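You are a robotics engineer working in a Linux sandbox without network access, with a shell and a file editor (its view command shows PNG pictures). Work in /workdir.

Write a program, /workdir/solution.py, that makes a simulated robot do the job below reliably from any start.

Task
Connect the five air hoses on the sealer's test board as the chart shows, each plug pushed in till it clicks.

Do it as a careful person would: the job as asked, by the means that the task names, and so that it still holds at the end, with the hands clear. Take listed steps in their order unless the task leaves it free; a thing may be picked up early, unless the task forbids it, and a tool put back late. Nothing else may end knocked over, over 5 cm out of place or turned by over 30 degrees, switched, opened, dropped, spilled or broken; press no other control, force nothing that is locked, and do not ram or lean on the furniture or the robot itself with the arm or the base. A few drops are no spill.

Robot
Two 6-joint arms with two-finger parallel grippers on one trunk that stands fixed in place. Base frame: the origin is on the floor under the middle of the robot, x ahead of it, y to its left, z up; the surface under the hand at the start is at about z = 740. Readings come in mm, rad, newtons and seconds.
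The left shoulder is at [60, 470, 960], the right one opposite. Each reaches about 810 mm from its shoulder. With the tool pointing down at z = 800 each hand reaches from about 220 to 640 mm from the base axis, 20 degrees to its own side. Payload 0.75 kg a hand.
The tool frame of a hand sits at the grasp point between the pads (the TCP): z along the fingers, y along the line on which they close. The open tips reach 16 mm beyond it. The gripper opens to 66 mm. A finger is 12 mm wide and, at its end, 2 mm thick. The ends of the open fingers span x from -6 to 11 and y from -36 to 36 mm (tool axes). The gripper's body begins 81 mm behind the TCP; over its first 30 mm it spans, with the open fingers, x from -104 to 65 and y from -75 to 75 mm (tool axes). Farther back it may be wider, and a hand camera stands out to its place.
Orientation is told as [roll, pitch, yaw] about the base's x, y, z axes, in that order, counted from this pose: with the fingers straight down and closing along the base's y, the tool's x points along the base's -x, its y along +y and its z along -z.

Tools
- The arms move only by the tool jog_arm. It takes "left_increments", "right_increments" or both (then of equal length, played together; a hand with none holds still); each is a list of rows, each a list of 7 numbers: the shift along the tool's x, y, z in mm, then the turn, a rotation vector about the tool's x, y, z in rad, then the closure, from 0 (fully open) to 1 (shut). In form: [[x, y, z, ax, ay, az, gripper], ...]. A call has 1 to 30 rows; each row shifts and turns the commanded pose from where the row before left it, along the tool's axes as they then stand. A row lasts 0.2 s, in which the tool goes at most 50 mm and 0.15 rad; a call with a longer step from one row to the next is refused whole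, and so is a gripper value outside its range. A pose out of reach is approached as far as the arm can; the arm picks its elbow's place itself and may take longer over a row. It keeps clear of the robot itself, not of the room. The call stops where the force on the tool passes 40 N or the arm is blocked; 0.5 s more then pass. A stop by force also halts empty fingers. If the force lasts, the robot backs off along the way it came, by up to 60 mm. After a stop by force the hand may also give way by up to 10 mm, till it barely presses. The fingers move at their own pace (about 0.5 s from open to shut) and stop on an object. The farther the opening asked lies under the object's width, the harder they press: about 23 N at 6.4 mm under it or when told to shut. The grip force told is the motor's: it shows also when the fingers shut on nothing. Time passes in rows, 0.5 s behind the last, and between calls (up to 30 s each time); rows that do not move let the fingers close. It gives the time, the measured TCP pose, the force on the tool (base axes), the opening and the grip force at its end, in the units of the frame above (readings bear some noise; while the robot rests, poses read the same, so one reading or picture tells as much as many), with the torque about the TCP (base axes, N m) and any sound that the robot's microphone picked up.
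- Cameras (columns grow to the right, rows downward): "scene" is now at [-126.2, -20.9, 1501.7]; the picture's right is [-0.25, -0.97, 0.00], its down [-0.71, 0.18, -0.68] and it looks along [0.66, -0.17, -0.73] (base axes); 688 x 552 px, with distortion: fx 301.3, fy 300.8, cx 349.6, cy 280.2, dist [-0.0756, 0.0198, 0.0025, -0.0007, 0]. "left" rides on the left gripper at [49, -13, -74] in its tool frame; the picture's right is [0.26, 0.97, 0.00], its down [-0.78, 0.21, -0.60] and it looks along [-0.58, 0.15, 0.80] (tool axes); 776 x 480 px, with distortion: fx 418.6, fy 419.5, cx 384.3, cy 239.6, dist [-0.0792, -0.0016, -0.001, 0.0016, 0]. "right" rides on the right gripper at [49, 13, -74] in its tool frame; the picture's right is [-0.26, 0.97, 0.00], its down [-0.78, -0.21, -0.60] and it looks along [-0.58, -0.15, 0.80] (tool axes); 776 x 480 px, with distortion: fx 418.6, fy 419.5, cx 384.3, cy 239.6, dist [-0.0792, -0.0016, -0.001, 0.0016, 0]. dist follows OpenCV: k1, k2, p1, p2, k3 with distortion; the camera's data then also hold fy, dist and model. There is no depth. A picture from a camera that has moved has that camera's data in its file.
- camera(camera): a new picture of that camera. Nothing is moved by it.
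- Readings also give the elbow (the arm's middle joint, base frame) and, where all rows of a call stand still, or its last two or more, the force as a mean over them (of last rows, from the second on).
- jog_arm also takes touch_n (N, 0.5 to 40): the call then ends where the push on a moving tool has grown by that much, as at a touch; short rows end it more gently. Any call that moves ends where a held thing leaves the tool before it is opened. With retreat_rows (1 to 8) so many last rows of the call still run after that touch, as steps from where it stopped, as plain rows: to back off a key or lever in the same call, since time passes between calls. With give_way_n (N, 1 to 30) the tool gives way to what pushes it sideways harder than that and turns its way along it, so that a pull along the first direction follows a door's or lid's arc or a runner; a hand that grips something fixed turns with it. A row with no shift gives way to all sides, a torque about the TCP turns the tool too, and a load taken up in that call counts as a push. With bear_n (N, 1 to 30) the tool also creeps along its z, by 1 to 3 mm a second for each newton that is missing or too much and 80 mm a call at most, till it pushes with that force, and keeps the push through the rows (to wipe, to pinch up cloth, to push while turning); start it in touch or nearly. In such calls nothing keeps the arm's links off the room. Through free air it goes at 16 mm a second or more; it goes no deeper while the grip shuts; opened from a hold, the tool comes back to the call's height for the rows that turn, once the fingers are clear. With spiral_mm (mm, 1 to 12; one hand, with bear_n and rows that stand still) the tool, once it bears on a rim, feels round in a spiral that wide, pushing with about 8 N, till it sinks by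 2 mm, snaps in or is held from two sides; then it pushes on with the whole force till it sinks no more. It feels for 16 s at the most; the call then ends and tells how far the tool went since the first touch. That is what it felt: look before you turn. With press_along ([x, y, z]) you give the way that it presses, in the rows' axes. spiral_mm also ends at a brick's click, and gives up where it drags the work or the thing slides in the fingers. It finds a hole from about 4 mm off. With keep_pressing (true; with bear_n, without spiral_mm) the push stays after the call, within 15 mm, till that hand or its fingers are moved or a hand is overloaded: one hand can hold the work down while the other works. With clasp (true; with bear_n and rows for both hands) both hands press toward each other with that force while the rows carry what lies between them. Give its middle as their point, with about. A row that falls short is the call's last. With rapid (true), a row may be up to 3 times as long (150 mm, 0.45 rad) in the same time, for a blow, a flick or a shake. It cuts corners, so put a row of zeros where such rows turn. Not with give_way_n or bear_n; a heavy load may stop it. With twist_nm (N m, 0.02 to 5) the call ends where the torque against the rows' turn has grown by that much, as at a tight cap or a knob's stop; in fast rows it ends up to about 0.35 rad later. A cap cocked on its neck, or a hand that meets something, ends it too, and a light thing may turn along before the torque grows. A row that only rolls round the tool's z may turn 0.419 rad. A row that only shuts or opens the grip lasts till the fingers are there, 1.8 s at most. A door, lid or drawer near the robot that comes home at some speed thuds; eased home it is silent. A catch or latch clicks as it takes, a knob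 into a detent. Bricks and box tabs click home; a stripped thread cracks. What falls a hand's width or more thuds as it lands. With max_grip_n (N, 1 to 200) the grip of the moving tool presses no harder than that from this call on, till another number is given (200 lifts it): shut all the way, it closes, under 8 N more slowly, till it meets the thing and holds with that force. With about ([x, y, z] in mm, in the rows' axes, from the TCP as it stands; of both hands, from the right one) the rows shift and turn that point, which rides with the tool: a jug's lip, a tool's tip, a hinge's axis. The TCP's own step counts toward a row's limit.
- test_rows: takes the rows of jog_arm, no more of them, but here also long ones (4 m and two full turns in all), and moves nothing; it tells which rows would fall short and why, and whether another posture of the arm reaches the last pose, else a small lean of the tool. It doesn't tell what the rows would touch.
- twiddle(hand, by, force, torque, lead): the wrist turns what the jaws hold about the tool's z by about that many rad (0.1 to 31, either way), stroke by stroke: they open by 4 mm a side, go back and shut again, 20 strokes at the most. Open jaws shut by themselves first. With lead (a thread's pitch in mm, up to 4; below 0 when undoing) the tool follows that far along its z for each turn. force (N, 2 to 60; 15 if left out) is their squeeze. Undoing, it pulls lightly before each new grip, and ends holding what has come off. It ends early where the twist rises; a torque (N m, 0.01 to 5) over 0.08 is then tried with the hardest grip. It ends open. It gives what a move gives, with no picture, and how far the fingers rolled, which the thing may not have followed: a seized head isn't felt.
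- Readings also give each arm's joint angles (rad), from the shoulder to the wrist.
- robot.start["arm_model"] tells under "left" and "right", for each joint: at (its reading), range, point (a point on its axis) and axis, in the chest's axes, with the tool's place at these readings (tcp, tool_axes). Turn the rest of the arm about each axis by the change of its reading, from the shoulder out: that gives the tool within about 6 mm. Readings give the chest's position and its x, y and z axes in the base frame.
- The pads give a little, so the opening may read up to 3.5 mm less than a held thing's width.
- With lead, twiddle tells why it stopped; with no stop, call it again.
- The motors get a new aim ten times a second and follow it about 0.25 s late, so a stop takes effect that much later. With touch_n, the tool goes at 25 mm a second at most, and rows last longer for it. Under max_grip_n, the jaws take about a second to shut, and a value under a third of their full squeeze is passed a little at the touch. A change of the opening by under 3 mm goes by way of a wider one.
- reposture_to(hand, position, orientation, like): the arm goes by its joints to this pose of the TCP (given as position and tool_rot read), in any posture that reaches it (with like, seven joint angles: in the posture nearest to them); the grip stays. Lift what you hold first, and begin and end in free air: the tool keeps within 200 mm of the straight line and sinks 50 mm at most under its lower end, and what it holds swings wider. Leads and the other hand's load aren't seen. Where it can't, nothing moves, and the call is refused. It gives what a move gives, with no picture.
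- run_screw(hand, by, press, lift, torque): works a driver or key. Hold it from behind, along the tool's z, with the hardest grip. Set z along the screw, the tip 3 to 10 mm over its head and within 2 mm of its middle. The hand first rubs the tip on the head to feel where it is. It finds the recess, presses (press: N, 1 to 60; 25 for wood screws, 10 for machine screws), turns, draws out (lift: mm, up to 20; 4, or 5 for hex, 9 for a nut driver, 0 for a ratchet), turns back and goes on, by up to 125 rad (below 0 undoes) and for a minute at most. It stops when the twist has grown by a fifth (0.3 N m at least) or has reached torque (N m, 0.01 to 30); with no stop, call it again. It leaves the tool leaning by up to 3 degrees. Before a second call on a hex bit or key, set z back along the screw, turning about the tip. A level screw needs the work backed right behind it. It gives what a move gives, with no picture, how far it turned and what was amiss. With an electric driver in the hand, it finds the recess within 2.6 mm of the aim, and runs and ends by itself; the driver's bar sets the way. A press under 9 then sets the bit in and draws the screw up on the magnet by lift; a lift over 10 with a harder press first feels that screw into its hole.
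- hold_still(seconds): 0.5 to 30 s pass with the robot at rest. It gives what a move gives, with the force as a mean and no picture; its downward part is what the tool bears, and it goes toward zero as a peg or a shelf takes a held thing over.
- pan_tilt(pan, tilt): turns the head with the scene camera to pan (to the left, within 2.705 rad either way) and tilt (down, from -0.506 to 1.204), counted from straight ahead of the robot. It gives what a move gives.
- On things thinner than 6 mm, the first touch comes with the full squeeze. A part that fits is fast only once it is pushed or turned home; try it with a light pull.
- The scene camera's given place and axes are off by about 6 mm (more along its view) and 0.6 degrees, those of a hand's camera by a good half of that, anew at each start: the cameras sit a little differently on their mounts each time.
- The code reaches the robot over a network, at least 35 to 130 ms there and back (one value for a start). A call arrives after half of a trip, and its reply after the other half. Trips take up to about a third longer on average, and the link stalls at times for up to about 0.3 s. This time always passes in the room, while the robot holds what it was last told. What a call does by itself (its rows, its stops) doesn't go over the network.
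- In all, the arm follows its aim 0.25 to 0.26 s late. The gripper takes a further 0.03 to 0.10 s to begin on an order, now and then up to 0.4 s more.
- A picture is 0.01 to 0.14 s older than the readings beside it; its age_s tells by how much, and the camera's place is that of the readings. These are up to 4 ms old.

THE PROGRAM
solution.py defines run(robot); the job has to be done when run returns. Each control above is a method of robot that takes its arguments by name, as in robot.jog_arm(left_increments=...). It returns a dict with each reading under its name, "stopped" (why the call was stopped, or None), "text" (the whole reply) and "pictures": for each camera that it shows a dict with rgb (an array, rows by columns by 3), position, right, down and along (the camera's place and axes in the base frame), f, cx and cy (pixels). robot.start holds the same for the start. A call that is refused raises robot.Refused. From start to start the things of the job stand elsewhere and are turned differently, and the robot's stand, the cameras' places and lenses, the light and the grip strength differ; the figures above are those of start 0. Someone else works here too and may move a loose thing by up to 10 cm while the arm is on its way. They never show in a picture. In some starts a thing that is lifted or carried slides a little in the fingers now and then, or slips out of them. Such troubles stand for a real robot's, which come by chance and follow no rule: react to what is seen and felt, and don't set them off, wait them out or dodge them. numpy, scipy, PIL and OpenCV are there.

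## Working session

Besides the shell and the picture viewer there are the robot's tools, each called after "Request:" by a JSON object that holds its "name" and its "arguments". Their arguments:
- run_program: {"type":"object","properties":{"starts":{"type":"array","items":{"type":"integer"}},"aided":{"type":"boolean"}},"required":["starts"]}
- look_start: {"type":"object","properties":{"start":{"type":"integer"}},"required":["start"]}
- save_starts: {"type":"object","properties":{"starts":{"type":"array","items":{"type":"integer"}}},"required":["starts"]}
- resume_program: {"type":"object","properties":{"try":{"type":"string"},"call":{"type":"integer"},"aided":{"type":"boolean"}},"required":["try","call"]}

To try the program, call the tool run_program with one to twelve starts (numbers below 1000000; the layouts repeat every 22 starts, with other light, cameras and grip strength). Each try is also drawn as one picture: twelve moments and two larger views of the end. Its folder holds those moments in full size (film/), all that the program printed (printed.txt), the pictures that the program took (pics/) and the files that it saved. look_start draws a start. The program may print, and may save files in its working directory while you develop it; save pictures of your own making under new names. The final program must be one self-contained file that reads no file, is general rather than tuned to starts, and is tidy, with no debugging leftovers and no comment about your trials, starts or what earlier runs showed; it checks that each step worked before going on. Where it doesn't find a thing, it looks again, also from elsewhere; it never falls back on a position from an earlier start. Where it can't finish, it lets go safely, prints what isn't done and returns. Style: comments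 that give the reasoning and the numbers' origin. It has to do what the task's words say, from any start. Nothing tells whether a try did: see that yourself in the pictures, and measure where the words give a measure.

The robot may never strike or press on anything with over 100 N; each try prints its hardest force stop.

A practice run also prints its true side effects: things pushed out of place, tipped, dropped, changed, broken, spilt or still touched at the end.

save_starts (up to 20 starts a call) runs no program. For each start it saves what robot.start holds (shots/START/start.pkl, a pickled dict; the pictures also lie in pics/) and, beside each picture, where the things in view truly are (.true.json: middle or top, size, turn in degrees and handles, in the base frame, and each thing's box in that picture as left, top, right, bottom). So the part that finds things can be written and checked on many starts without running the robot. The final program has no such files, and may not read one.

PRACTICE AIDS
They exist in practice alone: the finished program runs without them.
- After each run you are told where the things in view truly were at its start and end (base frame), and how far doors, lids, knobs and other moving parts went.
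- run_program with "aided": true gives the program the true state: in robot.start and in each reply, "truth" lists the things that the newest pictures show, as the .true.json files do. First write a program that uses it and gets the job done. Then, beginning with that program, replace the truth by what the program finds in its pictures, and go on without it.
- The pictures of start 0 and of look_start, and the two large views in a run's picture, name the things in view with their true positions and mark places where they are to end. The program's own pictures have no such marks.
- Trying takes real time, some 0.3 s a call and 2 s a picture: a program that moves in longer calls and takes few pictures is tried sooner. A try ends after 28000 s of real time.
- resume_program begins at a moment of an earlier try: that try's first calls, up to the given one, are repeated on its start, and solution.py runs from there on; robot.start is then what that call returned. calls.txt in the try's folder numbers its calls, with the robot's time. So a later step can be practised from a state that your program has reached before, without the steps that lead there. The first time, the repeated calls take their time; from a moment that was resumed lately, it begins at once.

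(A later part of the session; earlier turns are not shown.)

```bash
cd /workdir && ls dev dev/src && md5sum solution.py tmp/final_v2.py && wc -l dev/src/*.py && cat dev/build.sh dev/final.py
```

```text
dev:
along.py
ba0.pkl
backoff.py
bias.py
boards.pkl
brief.sh
build.sh
devlog.py
drops.py
dsheet.py
ed.py
exp1.py
exp2.py
exp3.py
exp4.py
exp5.py
exp6.py
exp7.py
exp8.py
exp_common.py
final.py
kin.py
lib.py
mont.py
moved.py
ortho.py
overs.py
regr.py
sec.sh
sheet.py
src
src_bak1
src_bak2
src_bak3
src_bak4
src_bak5
src_bak6
src_bak7
t1.py
t10.py
t11.py
t12.py
t13.py
t14.py
t15.py
t16.py
t17.py
t18.py
t19.py
t2.py
t20.py
t21.py
t22.py
t23.py
t24.py
t25.py
t26.py
t27.py
t28.py
t3.py
t30.py
t31.py
t32.py
t33.py
t34.py
t4.py
t40.py
t41.py
t5.py
t6.py
t7.py
t8.py
t9.py
trail.py
x_drop.py
x_foot.py
x_force.py
x_lift.py
x_stop.py
x_wrist.py

dev/src:
a_geometry.py
b_edges.py
c_shapes.py
d_kinematics.py
e_arm.py
f_bench.py
g_finding.py
h_planning.py
i_job.py
eb5351e1d58837249f6e205efb2d5560  solution.py
13477caa3441d7f31eda2a6d6e8ed136  tmp/final_v2.py
    98 dev/src/a_geometry.py
   293 dev/src/b_edges.py
   126 dev/src/c_shapes.py
    69 dev/src/d_kinematics.py
   225 dev/src/e_arm.py
   181 dev/src/f_bench.py
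   279 dev/src/g_finding.py
   235 dev/src/h_planning.py
   594 dev/src/i_job.py
  2100 total
#!/bin/sh
cd /workdir; cat dev/src/*.py dev/devlog.py $1 > solution.py; python -m pyflakes solution.py 2>/dev/null || python -m py_compile solution.py
import glob,re,ast,collections
s=''.join(open(f).read() for f in sorted(glob.glob('/workdir/dev/src/*.py')))
s=''.join(l for l in s.splitlines(True) if not re.match(r'\s*(LOG|SHOW|SAY|NOTE|HOOK|MARK)\(',l))
s=re.sub(r'\n+(# -{70,}\n# [A-Z])',r'\n\n\n\1',s).replace('Rotation\n\n\n#','Rotation\n\n#')
assert not re.search(r'\b(LOG|SHOW|SAY|NOTE|HOOK|MARK)\(',s)
t=ast.parse(s); open('/workdir/solution.py','w').write(s)
loads=collections.Counter(); defs=set()
for n in ast.walk(t):
    if isinstance(n,ast.Name): (loads.update([n.id]) if isinstance(n.ctx,ast.Load) else defs.add(n.id))
    if isinstance(n,ast.Attribute): (loads.update([n.attr]) if isinstance(n.ctx,ast.Load) else defs.add(n.attr))
    if isinstance(n,(ast.FunctionDef,ast.ClassDef)): defs.add(n.name)
print('unused:',sorted(d for d in defs if not loads[d]))
import builtins
top={n.id for x in t.body if not isinstance(x,(ast.FunctionDef,ast.ClassDef)) for n in ast.walk(x) if isinstance(n,ast.Name) and isinstance(n.ctx,ast.Store)}|{x.name for x in t.body if isinstance(x,(ast.FunctionDef,ast.ClassDef))}|{'itertools','namedtuple','cv2','np','Rotation'}|set(dir(builtins))
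fs=[x for x in t.body if isinstance(x,ast.FunctionDef)]+[y for x in t.body if isinstance(x,ast.ClassDef) for y in x.body if isinstance(y,ast.FunctionDef)]
for f in fs:
    st={n.id for n in ast.walk(f) if isinstance(n,ast.Name) and isinstance(n.ctx,ast.Store)}|{n.arg for n in ast.walk(f) if isinstance(n,ast.arg)}|{n.name for n in ast.walk(f) if isinstance(n,(ast.ExceptHandler,ast.FunctionDef)) and n.name and n is not f}
    ld={n.id for n in ast.walk(f) if isinstance(n,ast.Name) and isinstance(n.ctx,ast.Load)}
    if st-ld-{'_','self'}: print('unused in',f.name,st-ld-{'_','self'})
    if ld-st-top: print('UNDEFINED in',f.name,ld-st-top)
L=s.split('\n'); print(len(L),'lines; longest',max(map(len,L)),'; over 105:',sum(len(l)>105 for l in L))
```

```bash
cd /workdir && cat dev/src/i_job.py | head -330
```

```text
# ---------------------------------------------------------------------------
# The robot at the bench: getting about, looking, and calibrating the arms.
# ---------------------------------------------------------------------------

# Views of the board that calibrate the right arm (the left one's are mirrored):
# y on the board, distance, pitch and heading.  They span the postures of the job.
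CALIBRATION_VIEWS = ((-110, 300, -10, 15), (-90, 220, -20, -75), (-60, 200, 10, -30),
                     (-80, 210, 35, 0), (-120, 210, 30, 60), (-80, 200, 0, 90), (-60, 220, -30, 75))
PARKED = {side: postures(side, pose(DOWN, SHOULDERS[side] + [290, 0, 50]))[0] for side in SIDES}
BENDING_JOINTS = [0, 1, 2, 4]   # the two rolls may trade angle where the wrist is nearly straight


class Station:
    """Both arms, and what is known of the bench."""

    def __init__(self, robot):
        self.link = Link(robot)
        self.arms = [Arm(self.link, side) for side in SIDES]
        self.arm = None     # the arm that is out over the table; the other one is parked
        self.bench = self.clutter = None

    def reach(self, arm, joints, vias=(), tether=None):
        """Takes an arm to a posture by a clear way, and checks that it got there."""
        for by_way_of in (vias, (), ()):
            path = self.bench.route(arm, joints, by_way_of, tether)
            if not path:
                raise Mishap(f"no clear way for the {arm.side} arm")
            try:
                arm.follow(path, 1.0 if arm.hold is None else 0.8)
            except CutShort:   # as where the wrist passes through straight: go on from there
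                continue
            # A lag far beyond friction's means that the aim is not where it is reckoned to be.
            lag = arm.aim_joints - arm.joints - FRICTION_LEADS.mean(0)
            LOG('  travel', arm.side, len(path), np.round(joints / DEG), 'lag', np.round(1e3 * lag))
            if arm.aim_known and np.abs(lag[BENDING_JOINTS]).max() < 0.045:
                return
            arm.take_aim()
        if np.abs(joints - arm.joints)[BENDING_JOINTS].max() > 0.1:
            raise Mishap(f"the {arm.side} arm does not get there")

    def park(self):
        if self.arm:
            self.reach(self.arm, PARKED[self.arm.side])
            self.arm.take_aim()
            self.arm = None

    def travel(self, arm, joints, vias=(), tether=None):
        """Like reach, but the other arm is parked first."""
        if arm is not self.arm:
            self.park()
        self.arm = arm
        self.reach(arm, joints, vias, tether)

    def aim_camera(self, arm, *wish):
        """Brings the open hand to a viewpoint; tells whether it got there."""
        joints = viewpoint(self.bench, arm, *wish)
        if joints is None:
            return False
        try:
            self.travel(arm, joints)
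            if arm.jaws != FULL_OPENING:
                arm.set_jaws(FULL_OPENING)
        except Mishap as mishap:
            print(f"A view is left out: {mishap}")
            return False
        return True

    def let_go(self, arm, way, widest):
        """Opens the fingers and draws the hand back this way (tool axes), both as far as there is room."""
        arm.hold = None
        least = min(0, self.bench.room(arm, arm.joints, GRASP_OPENING)) - 2

        def clear(joints):
            return self.bench.room(arm, joints, arm.jaws) > least

        arm.set_jaws(next(opening for opening in np.linspace(widest, GRASP_OPENING, 5)
                          if self.bench.room(arm, arm.joints, opening) > least))
        # Fingers left beside a plug would hook its hose: with no room behind, the hand rises as it goes.
        paths = [arm.straight(shifted(arm.tool @ pose(None, way), rise * EZ)) for rise in (0, 15, 30, 50)]
        path = next((path for path in paths if all(map(clear, path))), paths[0])
        arm.follow(list(itertools.takewhile(clear, path)), 0.4)

    def arm_toward(self, target):
        """The arm on the target's side; within 120 mm of the middle, the one that is out."""
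        return min(self.arms, key=lambda arm: SIDES[arm.side] * target[1] - 240 * (arm is self.arm))

    def look(self, arm):
        view = arm.look()
        self.clutter.note(view)
        return view

    def review(self):
        """Looks at the seated plugs, if need be from three sides; tells whether all are still in.

        Those that are not seen count as loose again."""
        self.link.popped, seated = False, self.bench.seated
        unseen = sorted(seated, key=lambda socket: norm(self.bench.mouth(socket) - self.arm.tool[:3, 3]))
        for heading, socket in itertools.product((0, 45, -45), unseen):
            target = self.bench.mouth(socket)
            arm = self.arm_toward(target)
            if socket in unseen and self.aim_camera(arm, target, 310, 20 * DEG, heading * DEG):
                view = arm.look()
                LOG(' ', SHOW('review', view), 'review', socket, heading, arm.tool[:3, 3])
                unseen = [other for other in unseen if not seen_seated(view, self.bench, other)]
        for socket in unseen:
            print(f"The {seated[socket]} plug is no longer seen in {socket}")
        self.bench.set_seated({socket: seated[socket] for socket in seated if socket not in unseen})
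        return not unseen

    def prepare(self):
        """Finds the board, if need be with the head turned elsewhere, and calibrates both arms."""
        for arm in self.arms:   # they begin high above everything; parked, they leave the view free
            arm.follow(list(np.linspace(arm.joints, PARKED[arm.side], 5)[1:]), 0.8)
            arm.take_aim()
        board = find_board(self.link.picture("scene"))
        for pan in (0.0, -0.3, 0.3):
            if board is None:
                self.link.call("pan_tilt", pan=pan, tilt=0.85)
                board = find_board(self.link.picture("scene"))
        if board is None:
            raise Mishap("the test board was not found")
        LOG('board', board[:3, 3])
        self.bench = Bench(board)
        self.clutter = Clutter(self.bench)
        for arm in self.arms:
            self.calibrate(arm)

    def sight_board(self, arm, view):
        """Fits the board in a hand's picture and learns from it; gives the fit or None."""
        joints, board = arm.joints, self.bench.board

        def camera(errors):
            return arm.tool_at(joints, errors) @ arm.mount(errors)

        slopes = arm.slopes(camera)
        cov = 1.5 * slopes @ arm.error_cov @ slopes.T + spread(0.4 * DEG, 2)
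        fit = Fit(view, board_edges, inverse(view.frame) @ board, cov, np.eye(4)).run()
        LOG('  ', SHOW('board', view, fit), 'board', fit.share, int(fit.support), fit.step[:3] / DEG, fit.step[3:])
        if fit.share < 0.35 or fit.support < 60:   # no better than chance, or too little of it in view
            return None
        arm.learn(camera, board @ inverse(fit.frame), 4 * fit.cov + spread(0.05 * DEG, 0.3))
        view.frame = camera(arm.errors)
        return fit

    def calibrate(self, arm):
        """The readings are off by degrees, so the arm's errors are found by looking at the board."""
        sense, views = SIDES[arm.side], []
        for y, distance, pitch, heading in 2 * CALIBRATION_VIEWS:
            target = apply(self.bench.board, [-20, sense * y, 40])
            if (len(arm.sightings) < len(CALIBRATION_VIEWS)
                    and self.aim_camera(arm, target, distance, pitch * DEG, sense * heading * DEG)):
                views.append(arm.look())
                if self.sight_board(arm, views[-1]):
                    self.clutter.note(views[-1])
        if len(arm.sightings) < 4:
            raise Mishap(f"the {arm.side} camera does not find the board")
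        # The fingers' outline tells where the camera sits on the hand.
        view = views[0]
        view.rgb, view.open[:] = finger_silhouette(views), 1
        fit = Fit(view, lambda eye: finger_edges(FULL_OPENING, eye), inverse(arm.mount()),
                  spread(0.2 * DEG, 1.5), np.eye(4)).run()
        if fit.share > 0.4:
            arm.learn(arm.mount, inverse(fit.frame), 4 * fit.cov + spread(0.1 * DEG, 0.4))
        LOG(SHOW('fingers', view, fit), 'fingers', fit.share, fit.step[3:], arm.errors / np.r_[[DEG] * 8, [1] * 6, [DEG] * 3, 1, 1, 1])


# ---------------------------------------------------------------------------
# One plug into one socket.
# ---------------------------------------------------------------------------

MOST_PUSH = 20.0   # N; the click takes about 10
LIGHT_GRIP, FULL_GRIP = 3, 200   # N
ATTEMPTS = 8       # grasps for one socket, before the other hoses get their turn


class Connection:
    """Brings a loose plug of a hose into a socket.  `near` is where to begin looking for it."""

    def __init__(self, station, hose, socket, near):
        self.station, self.bench = station, station.bench
        self.colour, self.length, self.socket, self.near = hose.colour, hose.length, socket, near
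        self.mouth = self.bench.mouth(socket)
        # The bends over both plugs take up some 50 mm of the hose.
        self.tether = next((Tether(self.bench.mouth(other) + 20 * EZ, hose.length - 50)
                            for other in hose.sockets if other in self.bench.seated), None)
        # The arm that inserts the first plug lays the second one on its own side.
        second_side = "left" if SOCKETS[hose.sockets[1]][1] > SOCKETS[socket][1] else "right"
        self.planner = Planner(self.bench, station.arms, socket, self.tether,
                               SIDES if self.tether else [second_side])
        self.other_end = None   # where the hose's other plug is, roughly

    @property
    def arm(self):
        return self.station.arm

    def make(self):
        """Seats the plug and lets it go; gives False instead if an earlier plug has come out."""
        for _ in range(ATTEMPTS):
            grasp = self.search()
            if self.station.link.popped and not self.station.review():
                return False
            if self.attempt(grasp):
                break
        else:
            raise Mishap("too many attempts")
        try:
            self.station.let_go(self.arm, -50 * EZ, GRASP_OPENING)
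        finally:
            self.bench.set_seated({**self.bench.seated, self.socket: self.colour})
        SAY('IN', self.socket, SHOW('in', self.arm.look()))
        return True

    def attempt(self, grasp):
        """Tells whether the plug is home; if it is not, the hand ends empty."""
        self.near = grasp.plug[:3, 3]
        try:
            grasp = self.hover(grasp)
            self.other_end = self.tether.anchor if self.tether else apply(grasp.plug, -self.length * EZ)
            if self.deliver(self.pick(grasp)):
                return True
        except Mishap as mishap:
            self.report(mishap)
        self.planner.tried.append(grasp)
        self.free_hand()
        return False

    def report(self, mishap):
        print(f"{self.colour} hose to {self.socket}: {mishap}")

    def hose_gaps(self, points):
        return self.station.clutter.gaps(points, self.colour)

    # -- finding and grasping the plug --

    def search(self):
        """Looks over the table, outward from `near`, till it sees a plug that can be grasped.

        If that one is doubtful or awkward, up to three more views may show a better one."""
        unseen = apply(self.bench.board, MAP[20::25, 20::25].reshape(-1, 3) + 12 * EZ)
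        unseen = unseen[self.bench.gaps(unseen) > 2]
        around = 25 * np.array([EX, -EX, EY, -EY])
        best, patience, near, second_looks = None, 4, self.near, []
        while len(unseen) and patience:
            target = unseen[np.argmin(norm(unseen - near))]
            unseen = unseen[norm(unseen - target) > 45]
            arm = self.station.arm_toward(target)
            if not self.station.aim_camera(arm, target, 310, -20 * DEG):
                continue
            view = self.station.look(arm)
            unseen = unseen[[not (view.shows(view.project(place + around)).all()
                                  and in_plain_sight(view, self.bench, place)) for place in unseen]]
            fits = loose_plugs(view, self.bench, self.colour)
            LOG(' ', SHOW('search ' + self.colour, view, *fits), 'search', np.round(target[:2]), [(np.round(f.pose[:3, 3]), np.round(f.pose[:3, 2], 1), round(f.share, 2)) for f in fits])
            for fit in fits:
                place, grasp = fit.pose[:3, 3], self.planner.grasp(fit.pose)
                doubt = 40 * max(0, 0.42 - fit.share)
                if (doubt or grasp is None) and all(norm(place - other) > 25 for other in second_looks):
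                    second_looks.append(place)   # it is seen better in the middle of a picture
                    near, unseen = place, np.r_[unseen, [place]]
                elif not self.tether:
                    near = apply(fit.pose, -self.length * EZ)   # its other end, should this one not do
                if grasp is None:
                    continue
                doubt += 2 * len(self.planner.tried_at(fit.pose))
                if not self.tether:   # a hose that lies by the plug, or over its neck, may come along
                    neck = apply(fit.pose, np.outer(range(-70, 20, 5), EZ))
                    doubt += 2 * (self.hose_gaps(neck).min() < 12)
                if best is None or grasp.cost + doubt < best.cost:
                    best = grasp._replace(cost=grasp.cost + doubt)
                if not doubt and (self.tether or grasp.cost < min(self.planner.ease.values()) + 2.5):
                    patience = 1
            patience -= best is not None
        if best is None:
            raise Mishap("no plug found that can be grasped")
        return best

    def hover(self, grasp):
        """Goes over the plug and looks again: someone may have moved it.  Gives the grasp."""
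        for last in (False, False, True):
            arm, joints = grasp.arm, hover_posture(self.bench, grasp)
            LOG(' pick', arm.side, self.colour, grasp.plug[:3, 3], grasp.plug[:3, 2], 'slant', grasp.slant / DEG, 'lean', grasp.lean / DEG, 'along', grasp.along, grasp.opening, 'cost', grasp.cost)
            arm.jaws = LOOK_OPENING
            self.station.travel(arm, joints)
            view = self.station.look(arm)
            fit = fit_loose_plug(view, self.bench, self.colour, grasp.plug, 6)
            LOG('  ', SHOW('plug ' + self.colour, view, fit), 'plug', fit.share, fit.found, fit.pose[:3, 3], fit.pose[:3, 2] / DEG)
            if not fit.found:
                raise Mishap("the plug does not lie where it was seen")
            turned = fit.pose[:3, 2] @ grasp.plug[:3, 2] < np.cos((30 if last else 14) * DEG)
            grasp = grasp._replace(plug=fit.pose)
            if not turned and hover_posture(self.bench, grasp) is not None:
                return grasp
            grasp = self.planner.grasp(fit.pose)
            if grasp is None:
                break
        raise Mishap("no grasp suits the plug")

    def pick(self, grasp):
        """Grasps the plug after a last look from close by, and lifts it; gives the colours beside it."""
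        arm = self.arm
        arm.jaws = grasp.opening
        # 28 mm back, the fingertips are still a centimetre above the plug.
        arm.follow(arm.straight(backed(grasp_pose(self.bench, grasp)[0], 28)), 0.5)
        view = self.station.look(arm)
        fit = fit_plug(view, self.colour, grasp.plug, spread([0.1, 0.08, 0.001], [2, 2.5, 2.5]))
        LOG('  ', SHOW('close ' + self.colour, view, fit), 'close', fit.share, fit.found, fit.pose[:3, 3], fit.pose[:3, 2] / DEG)
        if not fit.found:
            raise Mishap("the plug is no longer under the hand")
        # Fingertips that stay over another hose cannot pinch it along with the plug.  A steep
        # grasp is shallow too, as the plug works 3 mm deeper into the pads when it is pivoted.
        crowded = self.hose_gaps(apply(fit.pose, grasp.along * EZ)) < grasp.opening / 2 + 5
        steep = grasp.slant > INSERTING_SLANTS[1]
        tool, bite = grasp_pose(self.bench, grasp._replace(plug=fit.pose), crowded or steep)
        joints = nearby_posture(arm, tool, arm.joints)
        if joints is None or self.bench.room(arm, joints, grasp.opening) < -3:
            raise Mishap("the hand has no room at the plug")
        for distance in (19, 9):
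            arm.creep(backed(tool, distance))
        # A leaning hand stands on one finger; a light push lets it sink as the jaws shut.
        sink = 0.5 * (grasp.opening - 2 * SLEEVE_RADIUS) * abs(np.tan(grasp.lean))
        arm.creep(backed(tool, 0.3 - sink), push=0)
        LOG('   down', 'CROWDED' * int(crowded), (inverse(arm.tool) @ fit.pose)[:3, 3], (inverse(tool) @ fit.pose)[:3, 3], arm.link.readings[arm.side + '_force'])
        # By stages, so that the plug is nudged to the middle first.
        arm.set_jaws(*[opening for opening in (16, 12, 0) if opening < grasp.opening - 3])
        LOG('   shut', arm.opening, arm.link.readings[arm.side + '_finger_force'], arm.link.readings[arm.side + '_force'])
        arm.hold = planned_hold(grasp.slant, grasp.along) @ pose(None, (bite + sink - FULL_BITE) * EX)
        self.check_grip()
        arm.follow(arm.straight(backed(tool, 35)), 0.3)
```

```bash
cd /workdir && cat dev/src/i_job.py | tail -n +331
```

```text
        view = arm.look()
        self.sight_held_plug(view)
        return colours_beside(view, arm.tool @ arm.hold, self.colour)

    def check_grip(self):
        if self.arm.opening < 3.5:   # the stem, the thinnest part of a plug, reads 4.5
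            self.arm.hold = None
            raise Mishap("the plug is not in the fingers")

    def sight_held_plug(self, view):
        """Measures how the plug sits in the fingers: it may slide and pivot there."""
        arm = self.arm
        self.check_grip()
        for scale in (1, 2.5):
            cov = spread([0.025, 0.09 * scale, 0.001], [1.5 * scale, 0.7, 2.5 * scale])
            fit = fit_plug(view, self.colour, arm.tool @ arm.hold, cov, ANY_CHANGE)
            if fit.found and fit.share > 0.35:
                break
        if fit.found:
            arm.hold = inverse(arm.tool) @ fit.pose
        LOG('  ', SHOW('held ' + self.colour, view, fit), 'held', fit.share, fit.found, 'w', arm.opening, arm.hold[:3, 3], slant_of(arm.hold) / DEG)
        if not fit.found:
            raise Mishap("the plug is not seen in the fingers")

    def held_by_sleeve(self):
        """Whether the sleeve, which reads 12.5 to 13 mm, is between the pads, and nothing else.

        Pads more than 5 mm ahead of its middle would meet the socket's collar before the click."""
        return 11.5 < self.arm.opening < 14 and -9 < along_of(self.arm.hold) < 5

    def firmly_held(self):
        """Whether the plug lies well within the pads, at an angle with which it can be inserted."""
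        slant = slant_of(self.arm.hold)
        bite = 5 * abs(np.cos(slant)) - apply(inverse(self.arm.hold), FINGER_TIP.mean(0))[0]
        LOG('   firm', self.arm.opening, bite, along_of(self.arm.hold))
        return (self.held_by_sleeve() and bite > FIRM_BITE - 2
                and INSERTING_SLANTS[0] < slant < INSERTING_SLANTS[1])

    # -- setting it down again --

    def set_down(self, regrip):
        """Sets the plug on the table, still in the fingers; tells whether there was a place for that."""
        arm = self.arm
        self.check_grip()
        found = self.planner.setting_down(arm, self.other_end, self.hose_gaps, regrip)
        if found is None:
            return False
        tool, above = found
        SAY('re' if regrip else 'lay', self.socket, (tool @ arm.hold)[:3, 3], (tool @ arm.hold)[:3, 2] / DEG)
        self.station.travel(arm, above, tether=self.tether)
        arm.follow(arm.straight(shifted(tool, 10 * EZ)), 0.4)
        arm.creep(tool, push=0.3)
        LOG('   set', arm.tool[:3, 3] - tool[:3, 3], arm.link.readings[arm.side + '_force'])
        self.check_grip()
        self.near = tool[:3, 3]
        return True

    def regrip(self):
        """Brings the grip to the best slant; tells whether that could be tried.

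        The plug is held lightly on the table, and pivots between the pads as the hand tips over."""
        arm = self.arm
        if (self.planner.ease[arm] == np.inf or slant_of(arm.hold) < 0 or not self.held_by_sleeve()
                or not self.set_down(regrip=True)):
            return False
        held = arm.tool @ arm.hold
        plug = lying([*held[:2, 3], TABLE_Z + SLEEVE_RADIUS], np.arctan2(held[1, 2], held[0, 2]))
        arm.hold = planned_hold(BEST_SLANT, along_of(arm.hold))
        tool = plug @ inverse(arm.hold)
        try:
            arm.limit_grip(LIGHT_GRIP)
            LOG('   light', arm.opening, arm.link.readings[arm.side + '_finger_force'], arm.link.readings[arm.side + '_force'])
            arm.follow(arm.straight(tool), 0.4)
            LOG('   tipped', arm.tool[:3, 3] - tool[:3, 3], arm.opening, arm.link.readings[arm.side + '_force'], arm.hold[:3, 3])
            arm.creep(tool, push=5)   # slides the pads down to a full bite
            LOG('   pressed', arm.tool[:3, 3] - tool[:3, 3], arm.opening, arm.link.readings[arm.side + '_force'])
        finally:
            arm.limit_grip(FULL_GRIP)
        arm.follow(arm.straight(backed(tool, 35)), 0.3)
        self.sight_held_plug(arm.look())
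        return True

    def free_hand(self):
        """Lays down what is still held, where the inserting arm can take it, and draws the hand back."""
        try:
            if self.arm.hold is not None:
                self.set_down(regrip=False)
        except Mishap as mishap:
            self.report(mishap)
        if self.arm.jaws < LOOK_OPENING:
            self.near = self.arm.tool[:3, 3]
            # Wider than a plug is long, or its hose may swing it round and wedge it in the gap.
            self.station.let_go(self.arm, HOVER * TOWARD_CAMERA, 50)

    # -- carrying and inserting it --

    def entry(self):
        """The best way into the socket with the plug as it is held, if there is one."""
        arm = self.arm
        if not self.firmly_held():
            return None
        return best_entry(entries(self.bench, arm, arm.hold, self.mouth), arm.joints)

    def deliver(self, neighbours):
        """Carries the held plug to the socket and inserts it; tells whether it is home."""
        untangled = self.tether is not None
        for _ in range(4):
            entry = self.entry() or (self.regrip() and self.entry())
            if not entry:
                break
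            if not untangled:
                self.lift_clear(neighbours)
                untangled = True
                continue
            LOG(' carry', self.socket, entry.heading / DEG, entry.cost)
            # Coming from the front keeps the hose off the other sockets.
            front = apply(self.bench.board, [PLATE[0][0] - 30, SOCKETS[self.socket][1], 0])
            in_line = self.mouth - norm(front - self.mouth) * about(2, entry.heading)[:, 0]
            self.station.travel(self.arm, entry.joints, (front, in_line), self.tether)
            if self.insert(entry.heading):
                return True
            if self.firmly_held():   # a fresh grasp may do better
                break
        return False

    def lift_clear(self, neighbours):
        """Lifts the whole hose out from among the others, to hang over the place for its other end.

        A hose that lay across it would else be scooped up onto the board."""
        arm, outward = self.arm, -SIDES[self.arm.side]
        # That place is a hose's length from the socket, off the board, on the arm's own side.
        spot = self.mouth + (self.length - 10) * about(2, outward * 125 * DEG)[:, 0]
        options = []
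        # Side-on is best: the hand is then farthest from the table's edge, should the plug slip.
        for heading in np.array([90, 75, 60]) * DEG:
            top = pose(facing(outward * heading, 0), [*spot[:2], TABLE_Z + self.length + 20])
            top = top @ pose(None, 80 * EX)   # the hose bows out this far from the fingers
            options += [(turning_cost(arm.joints, joints) + awkwardness(joints) - heading, joints)
                        for joints in arm.postures(top)]
        if not options:
            raise Mishap("the hose cannot be lifted clear")
        joints = min(options, key=lambda option: option[0])[1]
        self.station.travel(arm, joints)
        self.other_end = spot
        view = arm.look()
        self.sight_held_plug(view)
        LOG(' top', arm.tool[:3, 3], np.round(arm.tool[:2, 0], 2), spot, neighbours, colours_beside(view, arm.tool @ arm.hold, self.colour), SHOW('top', arm.link.picture('scene')))
        if neighbours & colours_beside(view, arm.tool @ arm.hold, self.colour):
            raise Mishap("another hose has come along")

    def tip(self):
        return apply(self.arm.tool @ self.arm.hold, PLUG_TIP * EZ)

    def sight_socket(self):
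        """Measures the held plug and the socket in one picture; gives the socket's mouth."""
        view = self.arm.look()
        fit = self.station.sight_board(self.arm, view)
        self.sight_held_plug(view)
        return apply(view.frame @ fit.frame, SOCKETS[self.socket]) if fit else self.mouth

    def insert(self, heading):
        """Inserts the held plug, beginning before the socket; tells whether it is home."""
        arm, mouth = self.arm, self.sight_socket()
        if not self.firmly_held():
            return False
        arm.creep(over_mouth(mouth, heading, arm.hold, 17))
        # The camera is least sure of distance, and puts the mouth about 1 mm too far off.
        # If the tip meets the rim, it is tried farther and nearer.
        for before in (1.1, 0.4, -1.4, 2.6):
            if not self.firmly_held():
                break
            arm.creep(over_mouth(mouth, heading, arm.hold, 10))
            aim = self.sight_socket() - before * about(2, heading)[:, 0]
            LOG('   try', -before, 0)
            for height in (6.5, 4, 3, 2.5):   # each step down mends what friction left of the last
                arm.creep(over_mouth(aim, heading, arm.hold, height))
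                LOG('    over', self.tip() - aim)
                if height < 5 and norm((self.tip() - aim)[:2]) < 1:
                    break
            if self.push_home(aim, heading):
                return True
            mouth = self.sight_socket()
            depth = mouth[2] - self.tip()[2]
            LOG('   MISS depth', depth)
            # It may have slid into the hole as the push eased, or have clicked unheard.
            if depth > 1.8 and (self.push_home(mouth, heading) or depth > SEAT_DEPTH - 0.5):
                return True
            for pull in range(1, 9):   # straight out again, pulling no harder than friction requires
                if self.tip()[2] < mouth[2] + 4:
                    arm.creep(shifted(arm.tool, 4 * EZ), push=-pull - max(depth, 0) / 2)
                    LOG('    out', pull, self.tip() - mouth)
            if depth > SEAT_DEPTH / 2:   # the aim was right, so something is in the way, such as the hose
                break
        return False

    def push_home(self, mouth, heading):
        """Pushes straight down, some 2 N harder at each step; tells whether the plug clicked."""
        arm, push, heard = self.arm, 0.0, ""
        depth = mouth[2] - self.tip()[2]
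        for _ in range(25):
            push, heard = arm.creep(over_mouth(mouth, heading, arm.hold, -depth - 2), max(push, 0) + 1)
            depth = mouth[2] - self.tip()[2]
            LOG('    push', self.tip() - mouth, push, arm.opening, heard)
            # On the collar's rim the tip seems 2 mm deep at the most, as the pads give.
            on_rim = push > 5.5 and depth < 3.2
            if on_rim or push > MOST_PUSH or depth > SEAT_DEPTH + 4 or arm.opening < 9 or "snap" in heard:
                break
        if "snap" in heard:   # on to its stop; then a light pull shows whether it is fast
            arm.creep(shifted(arm.tool, -EZ), push + 2)
            LOG('    stop', self.tip() - mouth)
            arm.creep(shifted(arm.tool, EZ), push=-5)
            LOG('    pull', depth - mouth[2] + self.tip()[2])
        arm.creep(arm.tool, push=0)
        return "snap" in heard and mouth[2] - self.tip()[2] > depth - 2.5


# ---------------------------------------------------------------------------
# The job.
# ---------------------------------------------------------------------------

Hose = namedtuple("Hose", "colour sockets length")
# The chart's five lines, with each hose's free length.  The valve end goes in first,
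# so that the other end stays on the open table; inner sockets come before outer ones.
CHART = (Hose("black", ("valve P", "regulator OUT"), 252),
         Hose("blue", ("valve A", "kicker UP"), 312),
         Hose("green", ("valve D", "gate OPEN"), 312),
         Hose("red", ("valve B", "kicker DOWN"), 312),
         Hose("yellow", ("valve C", "gate SHUT"), 312))


def connect(station, hose):
    near = apply(station.bench.board, [-200, 0, 0])
    for _ in range(4):   # two plugs, and two more turns in case one comes out
        empty = [socket for socket in hose.sockets if socket not in station.bench.seated]
        if not empty:
            break
        LOG('==', hose.colour, empty[0], station.link.readings['time_s'])
        connection = Connection(station, hose, empty[0], near)
        if connection.make():
            trailing = connection.other_end - connection.mouth
            near = connection.mouth + unit(trailing) * min(norm(trailing), hose.length - 40)


def run(robot):
    station = Station(robot)
    try:
        station.prepare()
        for _ in range(3):   # a hose that gave trouble, or has come out, gets further turns
            for hose in CHART:
                try:
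                    connect(station, hose)
                except Mishap as mishap:
                    print(f"{hose.colour} hose: {mishap}")
                    LOG('MISHAP', mishap)
            if station.review() and len(station.bench.seated) == 2 * len(CHART):
                break
        station.park()
    except Mishap as mishap:
        print(mishap)
    SHOW('end', station.link.picture('scene'))
    seated = station.bench.seated if station.bench else {}
    missing = [f"{hose.colour} hose to {socket}"
               for hose in CHART for socket in hose.sockets if socket not in seated]
    print("Not done: " + ", ".join(missing) if missing else "All five hoses are connected.")
```

```bash
cd /workdir && cat dev/src/e_arm.py dev/src/f_bench.py
```

```text
# Friction lets each joint rest anywhere between these leads of its aim over its
# angle (rad): the first shows after a move in its minus sense, the second after plus.
FRICTION_LEADS = 1e-3 * np.array([[-3.5, -35, -17, -9, -8, -6], [3.5, 3, 3, 5, 11, 5]])
# N mm per rad of lead, measured by pressing the fingertips on the table.
STIFFNESS = 1e3 * np.array([200, 190, 330, 40, 120, 20])
ROW_MM, ROW_RAD = 45.0, 0.14   # a little under jog_arm's limits
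FULL_OPENING = 66.0

# Standard deviations of what calibration finds: joint zeros, the arm's stand
# (tilt, shift), three link lengths and the camera's mount (turn, shift).
CALIBRATION_SPREAD = np.r_[np.array([2, 1.5, 1.5, 4, 2.5, 2.5]) * DEG, [0.2 * DEG] * 2, 9, 9, 3,
                           [1.0] * 3, [0.4 * DEG] * 3, 3, 3, 5]


class Mishap(Exception):
    """A step did not go as it should."""


class CutShort(Mishap):
    """The robot ended a move early, at a row that it could not reach."""


class Link:
    """The robot and its newest readings."""

    def __init__(self, robot):
        self.robot, self.readings = robot, robot.start
        self.popped = False   # a plug pops when it is pulled out of its socket

    def call(self, name, **arguments):
        try:
            self.readings = getattr(self.robot, name)(**arguments)
        except self.robot.Refused as refusal:
            raise Mishap(f"{name} was refused: {refusal}") from refusal
        self.popped |= "pop" in self.heard()
        return self.readings

    def heard(self):
        return str(self.readings.get("heard") or "")

    def picture(self, camera):
        return View(self.robot.camera(camera=camera)["pictures"][camera])


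class Arm:
    """One arm.  Joint angles are the motors'; poses are true ones, by the calibration."""

    def __init__(self, link, side):
        self.link, self.side = link, side
        self.errors = np.zeros(len(CALIBRATION_SPREAD))
        self.error_cov = np.diag(CALIBRATION_SPREAD ** 2)
        self.sightings = []
        self.leads = FRICTION_LEADS.copy()
        self.read()
        self.aim, self.aim_joints, self.aim_known = self.told_tool, self.joints, False
        self.jaws = FULL_OPENING
        self.hold = None   # the pose of a held plug in the tool frame
        self.told_mount = inverse(self.told_tool) @ link.picture(side).frame

    def read(self):
        readings = {key[len(self.side) + 1:]: value for key, value in self.link.readings.items()
                    if key.startswith(self.side + "_")}
        turn = Rotation.from_euler("xyz", readings["tool_rot"]).as_matrix()
        self.told_tool = pose(turn @ DOWN, readings["position"])
        self.opening = readings["gripper_width"]
        # The pose is read more finely than the joints are, so it corrects them.
        joints = np.delete(readings["joint angles"], 2)
        self.joints = joints + joint_step(self.side, joints, chain(self.side, joints)[0],
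                                          self.told_tool)

    # -- the calibrated model --

    def tool_at(self, joints, errors=None):
        errors = self.errors if errors is None else errors
        shoulder = SHOULDERS[self.side]
        tool = shifted(chain(self.side, joints + errors[:6], errors[11:14])[0], -shoulder)
        return pose(about(0, errors[6]) @ about(1, errors[7]), shoulder + errors[8:11]) @ tool

    def mount(self, errors=None):
        return self.told_mount @ nudge((self.errors if errors is None else errors)[14:])

    @property
    def tool(self):
        return self.tool_at(self.joints)

    def polish(self, joints, tool):
        """The joint angles, near the given ones, that give this pose exactly."""
        for _ in range(4):
            joints = joints + joint_step(self.side, joints + self.errors[:6],
                                         self.tool_at(joints), tool)
        return joints

    def postures(self, tool):
        """Joint angles within range that give this pose to a few mm, the nearest first."""
        found = [joints - self.errors[:6]
                 for joints in postures(self.side, shifted(tool, -self.errors[8:11]))]
        found = [q for q in found if np.all((q > JOINT_LOW) & (q < JOINT_HIGH))]
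        return sorted(found, key=lambda q: norm(q - self.joints))

    def slopes(self, predict):
        """How the pose predict(errors) is nudged by each of the errors."""
        now = predict(self.errors)
        steps = 1e-3 * np.diag(CALIBRATION_SPREAD)
        return np.array([step_between(now, predict(self.errors + step))
                         for step in steps]).T / steps.diagonal()

    def learn(self, predict, seen, cov):
        """Adds the sighting that predict(errors) is the pose `seen`, and solves anew."""
        self.sightings.append((predict, seen, np.linalg.inv(cov)))
        for _ in range(3):
            normal = np.diag(CALIBRATION_SPREAD ** -2.0)
            pull = -normal @ self.errors
            for model, measured, weight in self.sightings:
                rows, miss = self.slopes(model), step_between(model(self.errors), measured)
                normal = normal + rows.T @ weight @ rows
                pull = pull + rows.T @ weight @ miss
            self.error_cov = np.linalg.inv(normal)
            self.errors = self.errors + self.error_cov @ pull

    def look(self):
        """A picture from the hand's camera, placed by the calibration."""
        view = self.link.picture(self.side)
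        view.frame = self.tool @ self.mount()
        mask_fingers(view, self.mount(), self.opening)
        return view

    # -- moving --

    def take_aim(self):
        """Rows add to an aim that cannot be read; reposture_to sets it to a known pose."""
        self.aim_joints = self.joints + FRICTION_LEADS.mean(0)
        self.aim = chain(self.side, self.aim_joints)[0]
        turn = Rotation.from_matrix(self.aim[:3, :3] @ DOWN).as_euler("xyz")
        try:
            self.link.call("reposture_to", hand=self.side, position=self.aim[:3, 3].tolist(),
                           orientation=turn.tolist(), like=np.insert(self.joints, 2, 0).tolist())
            self.aim_known = True
        except Mishap:
            self.aim_known = False
        self.read()
        LOG('take_aim', self.side, self.aim_known, 1e3 * (self.aim_joints - self.joints))

    def send(self, aims, pace=1.0, openings=(), **options):
        """Leads the aim through these joint angles; gives what was heard meanwhile."""
        rows = []
        for goal in aims:
            start = self.aim_joints
            whole = step_between(self.aim, chain(self.side, goal)[0])
            count = max(norm(whole[:3]) / ROW_RAD, norm(whole[3:]) / ROW_MM,
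                        np.abs(goal - start).max() / 0.25, 0.01) / pace
            for share in np.linspace(0, 1, int(np.ceil(count)) + 1)[1:]:
                ahead = chain(self.side, start + share * (goal - start))[0]
                size = np.inf
                while size > 1.05:   # even steps of the joints may still make a row too long
                    step = step_between(self.aim, ahead)
                    size = max(norm(step[:3]) / ROW_RAD, norm(step[3:]) / ROW_MM, 1e-6)
                    step /= np.ceil(size / 1.05)
                    self.aim = self.aim @ nudge(step)
                    rows.append([*step[3:], *step[:3]])
            self.aim_joints = goal
        rows = [(*row, self.jaws) for row in rows] + [(0,) * 6 + (width,) for width in openings]
        rows = [[float(v) for v in (*row[:6], 1 - row[6] / FULL_OPENING)] for row in rows]
        heard = ""
        for first in range(0, len(rows), 30):
            options[self.side + "_increments"] = rows[first:first + 30]
            reply = self.link.call("jog_arm", **options)
            self.read()
            heard += self.link.heard()
            NOTE(reply)
            if reply["stopped"]:
                self.take_aim()
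                raise Mishap(f"the {self.side} arm was stopped: {reply['stopped']}")
            if "out of reach" in reply["text"]:
                self.take_aim()
                raise CutShort(f"the {self.side} arm fell short")
        return heard

    def lead_for(self, change, least):
        """The lead over friction for joints that are to move by `change`."""
        low, high = self.leads
        return (low + high) / 2 + (high - low) / 2 * np.clip(change / least, -1, 1)

    def follow(self, path, pace=1.0):
        """Moves through these joint angles, with the aim leading by what friction holds back."""
        before = [self.joints] + list(path[:-1])
        self.send([q + self.lead_for(q - last, 0.004) for q, last in zip(path, before)], pace)

    def set_jaws(self, *openings):
        """Takes the fingers through these openings; `jaws` is the one that later rows keep."""
        self.jaws = openings[-1]
        self.send([], openings=openings)

    def limit_grip(self, force):
        self.send([], openings=[self.jaws] * 2, max_grip_n=force)

    def straight(self, tool, start=None):
        """Joint angles along the straight way to a pose, as far as the joints' ranges go."""
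        path = [self.joints if start is None else start]
        first = self.tool_at(path[0])
        whole = step_between(first, tool)
        count = 1 + int(max(norm(whole[3:]) / 20, norm(whole[:3]) / 0.1))
        for share in np.linspace(0, 1, count + 1)[1:]:
            joints = self.polish(path[-1], blend(first, tool, share))
            path.append(np.clip(joints, JOINT_LOW - 0.08, JOINT_HIGH + 0.08))
        return path[1:]

    def creep(self, tool, push=None):
        """A short, exact move; in touch with something, `push` N bear straight down on it.

        An aim that is just set lower would push aslant, as the joints are unequally soft.
        Gives the push that the arm's lag shows afterwards, and what was heard."""
        start, goal = self.joints, self.polish(self.joints, tool)
        rows = jacobian(self.side, start + self.errors[:6], apply(tool, 11 * EZ))[3:]
        lever = np.maximum(norm(rows.T), 60)
        # A joint gets its whole lead when it has to move the fingertips by 0.3 mm or more.
        lead, per_newton = self.lead_for(goal - start, 0.3 / lever), -rows[2] / STIFFNESS
        heard = self.send([goal + lead + (push or 0) * per_newton], pace=0.15)
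        lag = self.aim_joints - self.joints
        if push is None:   # friction changes with the posture: learn it from joints that slid
            for joint in np.flatnonzero(np.abs(self.joints - start) * lever > 0.8):
                cell = int(self.joints[joint] > start[joint]), joint
                seen = FRICTION_LEADS[cell] + np.clip(lag[joint] - FRICTION_LEADS[cell], -0.02, 0.02)
                self.leads[cell] += 0.6 * (seen - self.leads[cell])
        return rows[2] @ (lag - lead) / (rows[2] @ per_newton), heard


# ---------------------------------------------------------------------------
# Keeping clear: the hand is a cloud of points, and what it may hit are boxes.
# ---------------------------------------------------------------------------

FAR = 5000
TABLE_Z = 740.0
TABLE_FRONT, TABLE_SIDE = -300, 620   # the table's edges, in the board frame
# The chart leans back from just behind the plate; it may stand anywhere along it.
CHART_STEPS = [((x, -FAR, 0), (FAR, FAR, z)) for x, z in ((112, 50), (132, 110), (160, 280))]
BOARD_FITTINGS = [((32, 6, 44), (74, 48, 57)),          # the gauge
                  ((-20, -92, 8), (4, 54, 37)),         # the solenoids
                  ((20, 260, 8), (36, 300, 32)), ((20, -300, 8), (36, -260, 32))]   # piston rods
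# The robot's platform and its arms' round feet, in the base frame, as test_rows shows them.
ROBOT_BODY = np.array([((-FAR, -FAR, -FAR), (175, FAR, 833))]
                      + [((-FAR, y - half_width, 0), (front, y + half_width, 990))
                         for _, y, _ in SHOULDERS.values() for front, half_width in ((162, 50), (150, 100))])

# Cuts through a finger (z, its two sides in x, its inside and back in y) and the
# boxes of rail, camera, motor and the block beside it, in the tool frame.
FINGER_CUTS = np.array([[-75, -20, 22, 6, 26], [-48, -23, 28, 5, 26], [-34, -18, 22, 4, 22],
                        [-15, -11, 15, 3, 18], [16, -1.9, 8.1, 0, 2]])
HAND_BOXES = [((-35, -75, -103), (33, 75, -75)), ((33, -24, -92), (65, 24, -70)),
              ((-45, -30, -230), (35, 30, -103)), ((-108, -25, -145), (-55, 25, -95))]
FOREARM_RADIUS = 35


def box_surface(low, high, spacing=14):
    lines = [np.linspace(a, b, int((b - a) / spacing) + 2) for a, b in zip(low, high)]
    points = np.array(list(itertools.product(*lines)))
    return points[np.any((points == low) | (points == high), 1)]


def finger_surface():
    levels = np.r_[16, 12, np.arange(7, -76, -8)]
    back, front, inner, outer = (np.interp(levels, FINGER_CUTS[:, 0], c) for c in FINGER_CUTS.T[1:])
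    return np.concatenate([np.c_[x, y, levels]
                           for x in (back, (back + front) / 2, front) for y in (inner, outer)])


HAND_BODY = np.concatenate([box_surface(*box) for box in HAND_BOXES])
FINGER_SURFACE = finger_surface()


def fingers_at(opening):
    return np.concatenate([on_finger(FINGER_SURFACE, sign, opening) for sign in (1, -1)])


def gaps(points, boxes):
    """For each point, how far it is at least from the nearest box; below 0 inside."""
    points, boxes = points.T.astype(np.float32)[:, None], boxes.T.astype(np.float32)[..., None]
    return np.maximum(boxes[:, 0] - points, points - boxes[:, 1]).max(0).min(0)


class Bench:
    """The table with the board, and the plugs that are seated in it."""

    def __init__(self, board):
        self.board, self.to_board = board, inverse(board)
        boxes = [((-FAR, -FAR, -FAR), (FAR, FAR, 0)), PLATE, *CHART_STEPS, *BOARD_FITTINGS]
        boxes += [block[:2] for block in BLOCKS.values()]
        boxes += [(np.add(mouth, (-9, -9, -8)), np.add(mouth, (9, 9, 0))) for mouth in SOCKETS.values()]
        self.bare = np.array(boxes, float)
        self.set_seated({})

    def set_seated(self, seated):
        """Notes the sockets that hold a plug, each with that plug's colour."""
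        self.seated = seated
        mouths = np.reshape([SOCKETS[socket] for socket in seated], (-1, 1, 3))
        plugs = mouths + [(-7, -7, 0), (7, 7, SLEEVE_HALF - PLUG_TAIL)]
        self.solid = np.concatenate([self.bare, plugs])
        # A hose rises some 30 mm from its plug before it bends over.
        self.with_hoses = np.concatenate([self.bare, plugs + [(0, 0, 0), (0, 0, 30)]])

    def mouth(self, socket):
        return apply(self.board, SOCKETS[socket])

    def seated_along(self, eye, place):
        """Whether the line of sight to a place meets a seated plug."""
        return any(norm(np.cross(self.mouth(socket) + SLEEVE_HALF * EZ - eye, unit(place - eye))) < 14
                   for socket in self.seated)

    def gaps(self, points, hoses=False):
        return gaps(apply(self.to_board, points), self.with_hoses if hoses else self.solid)

    def room(self, arm, joints, opening, hold=None, hoses=False):
        """How much room the arm has to spare in this posture.

        The fingertips may go right up to things; the rest keeps up to 7 mm off,
        as an error of a degree or two in the hand's lean moves it that much."""
        tool, (told, pivots, _) = arm.tool_at(joints), chain(arm.side, joints)
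        points = np.concatenate([fingers_at(opening), HAND_BODY])
        margin = np.minimum(7, 0.1 * (16 - points[:, 2]) - 2)
        if hold is not None:
            points = np.concatenate([points, apply(hold, np.outer([0, 12, PLUG_TIP], EZ))])
            margin = np.r_[margin, SLEEVE_RADIUS, SLEEVE_RADIUS, 0]
        stand = arm.errors[8:11]
        forearm = np.linspace(pivots[2], tool[:3, 3] - HAND * tool[:3, 2], 8)
        # The robot shuns its own body by its readings, and truly meets it by the calibration.
        nearest = np.min([self.gaps(apply(tool, points), hoses),
                          gaps(apply(tool, points) - stand, ROBOT_BODY),
                          gaps(apply(told, points), ROBOT_BODY)], 0)
        return min((nearest - margin).min(), self.gaps(forearm).min() - FOREARM_RADIUS)

    def route(self, arm, goal, vias=(), tether=None):
        """A clear path of joint angles to the goal, or None.

        It goes by way of one of the places in `vias`, the earlier ones preferred, or else directly.
        Costs count as mm of detour; passing within 10 mm of a thing or 25 mm of a hose adds to them."""
        opening = max(arm.opening, arm.jaws)
        first, last = arm.tool[:3, 3], arm.tool_at(goal)[:3, 3]
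        needed = min(2, *(self.room(arm, q, opening, arm.hold) - 3 for q in (arm.joints, goal)))
        ways = [(first, via, last) for via in vias] + [(first, last)]
        best, lowest = None, np.inf
        for ahead, (rank, way), rise, unbend in itertools.product(
                (0, 350), enumerate(ways), (0, 35, 70, 120, 180), (0, 1)):
            if ahead + 400 * rank + rise >= lowest:
                continue
            corners = np.array([first, *way, last])
            corners[1:-1, 0] = np.maximum(corners[1:-1, 0], ahead)   # a detour round the arm's foot
            corners[1:-1, 2] = max(first[2], last[2]) + rise
            if arm.hold is not None and abs(first[2] - last[2]) > 125:   # a hose is lifted or laid out
                corners[1, 2], corners[2:-1, 2] = first[2] + rise, last[2] + rise
            path = path_along(arm, corners, goal, unbend)
            cost = ahead + 400 * rank + rise + 20 * np.abs(np.diff([arm.joints, *path], axis=0)).sum()
            if tether:
                cost += hose_strain(tether, np.array([arm.tool_at(joints) for joints in path]))
            for joints in path:
                if cost >= lowest or (room := self.room(arm, joints, opening, arm.hold)) < needed:
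                    break
                cost += (40 * max(0, 10 - room)
                         + 2 * max(0, 25 - self.room(arm, joints, opening, arm.hold, hoses=True)))
            else:
                if cost < lowest:
                    best, lowest = path, cost
        return best


# A hose whose other plug is seated: where it is fixed, and how far from there the hand may go.
Tether = namedtuple("Tether", "anchor reach")


def hose_strain(tether, tools):
    """The cost of taking a hose's end through these tool poses.

    Going too far pulls the plug from the fingers.  If the anchor passes under the hand from
    one side to the other, the hose winds round the fingers and gets between plug and socket."""
    to_anchor, sideways = tether.anchor - tools[:, :3, 3], tools[:, :3, 1]
    bearing = np.unwrap(np.arctan2(np.sum(to_anchor * sideways, 1),
                                   np.sum(to_anchor * np.cross(sideways, EZ), 1)))
    return 5 * np.maximum(norm(to_anchor) - tether.reach, 0).sum() + 2000 * (abs(bearing[-1]) > np.pi)


def path_along(arm, corners, goal, unbend):
    """Joint angles that take the TCP up, across and down through these corners.

    The wrist's joints turn evenly on the way across, so no singular posture makes
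    them spin, and the three big joints keep the TCP on its line.  With `unbend`
    the wrist straightens meanwhile, and the hand swings less widely.  It keeps 0.3 rad
    of bend: while it is quite straight, rows cannot tell its two rolls apart."""
    legs = norm(np.diff(corners, axis=0)) + 1e-3
    across = np.r_[0, 0, np.cumsum(legs[1:-1]) / legs[1:-1].sum(), 1]
    turn = goal - arm.joints
    sweep = np.abs(turn[3:]).max() + unbend * abs(goal[4] + arm.joints[4])
    joints, path = arm.joints.copy(), []
    for k, leg in enumerate(legs):
        count = int(np.ceil(max(leg / 35, sweep * (across[k + 1] - across[k]) / 0.13) - 0.05))
        for part in np.linspace(0, 1, count + 1)[1:]:
            share = across[k] + part * (across[k + 1] - across[k])
            joints[3:] = (arm.joints + share * turn)[3:]
            joints[4] -= unbend * np.sin(np.pi * share) * (joints[4] - np.clip(joints[4], -0.3, 0.3))
            for _ in range(3):
                place = arm.tool_at(joints)[:3, 3]
                rows = jacobian(arm.side, joints + arm.errors[:6], place)[3:, :3]
                miss = corners[k] + part * (corners[k + 1] - corners[k]) - place
                change = np.linalg.solve(rows.T @ rows + 900 * np.eye(3), rows.T @ miss)
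                joints[:3] = np.clip(joints[:3] + np.clip(change, -0.1, 0.1),
                                     JOINT_LOW[:3], JOINT_HIGH[:3])
            path.append(joints.copy())
    return path + list(np.linspace(joints, goal, 2 + int(np.abs(goal - joints).max() / 0.06))[1:])
```

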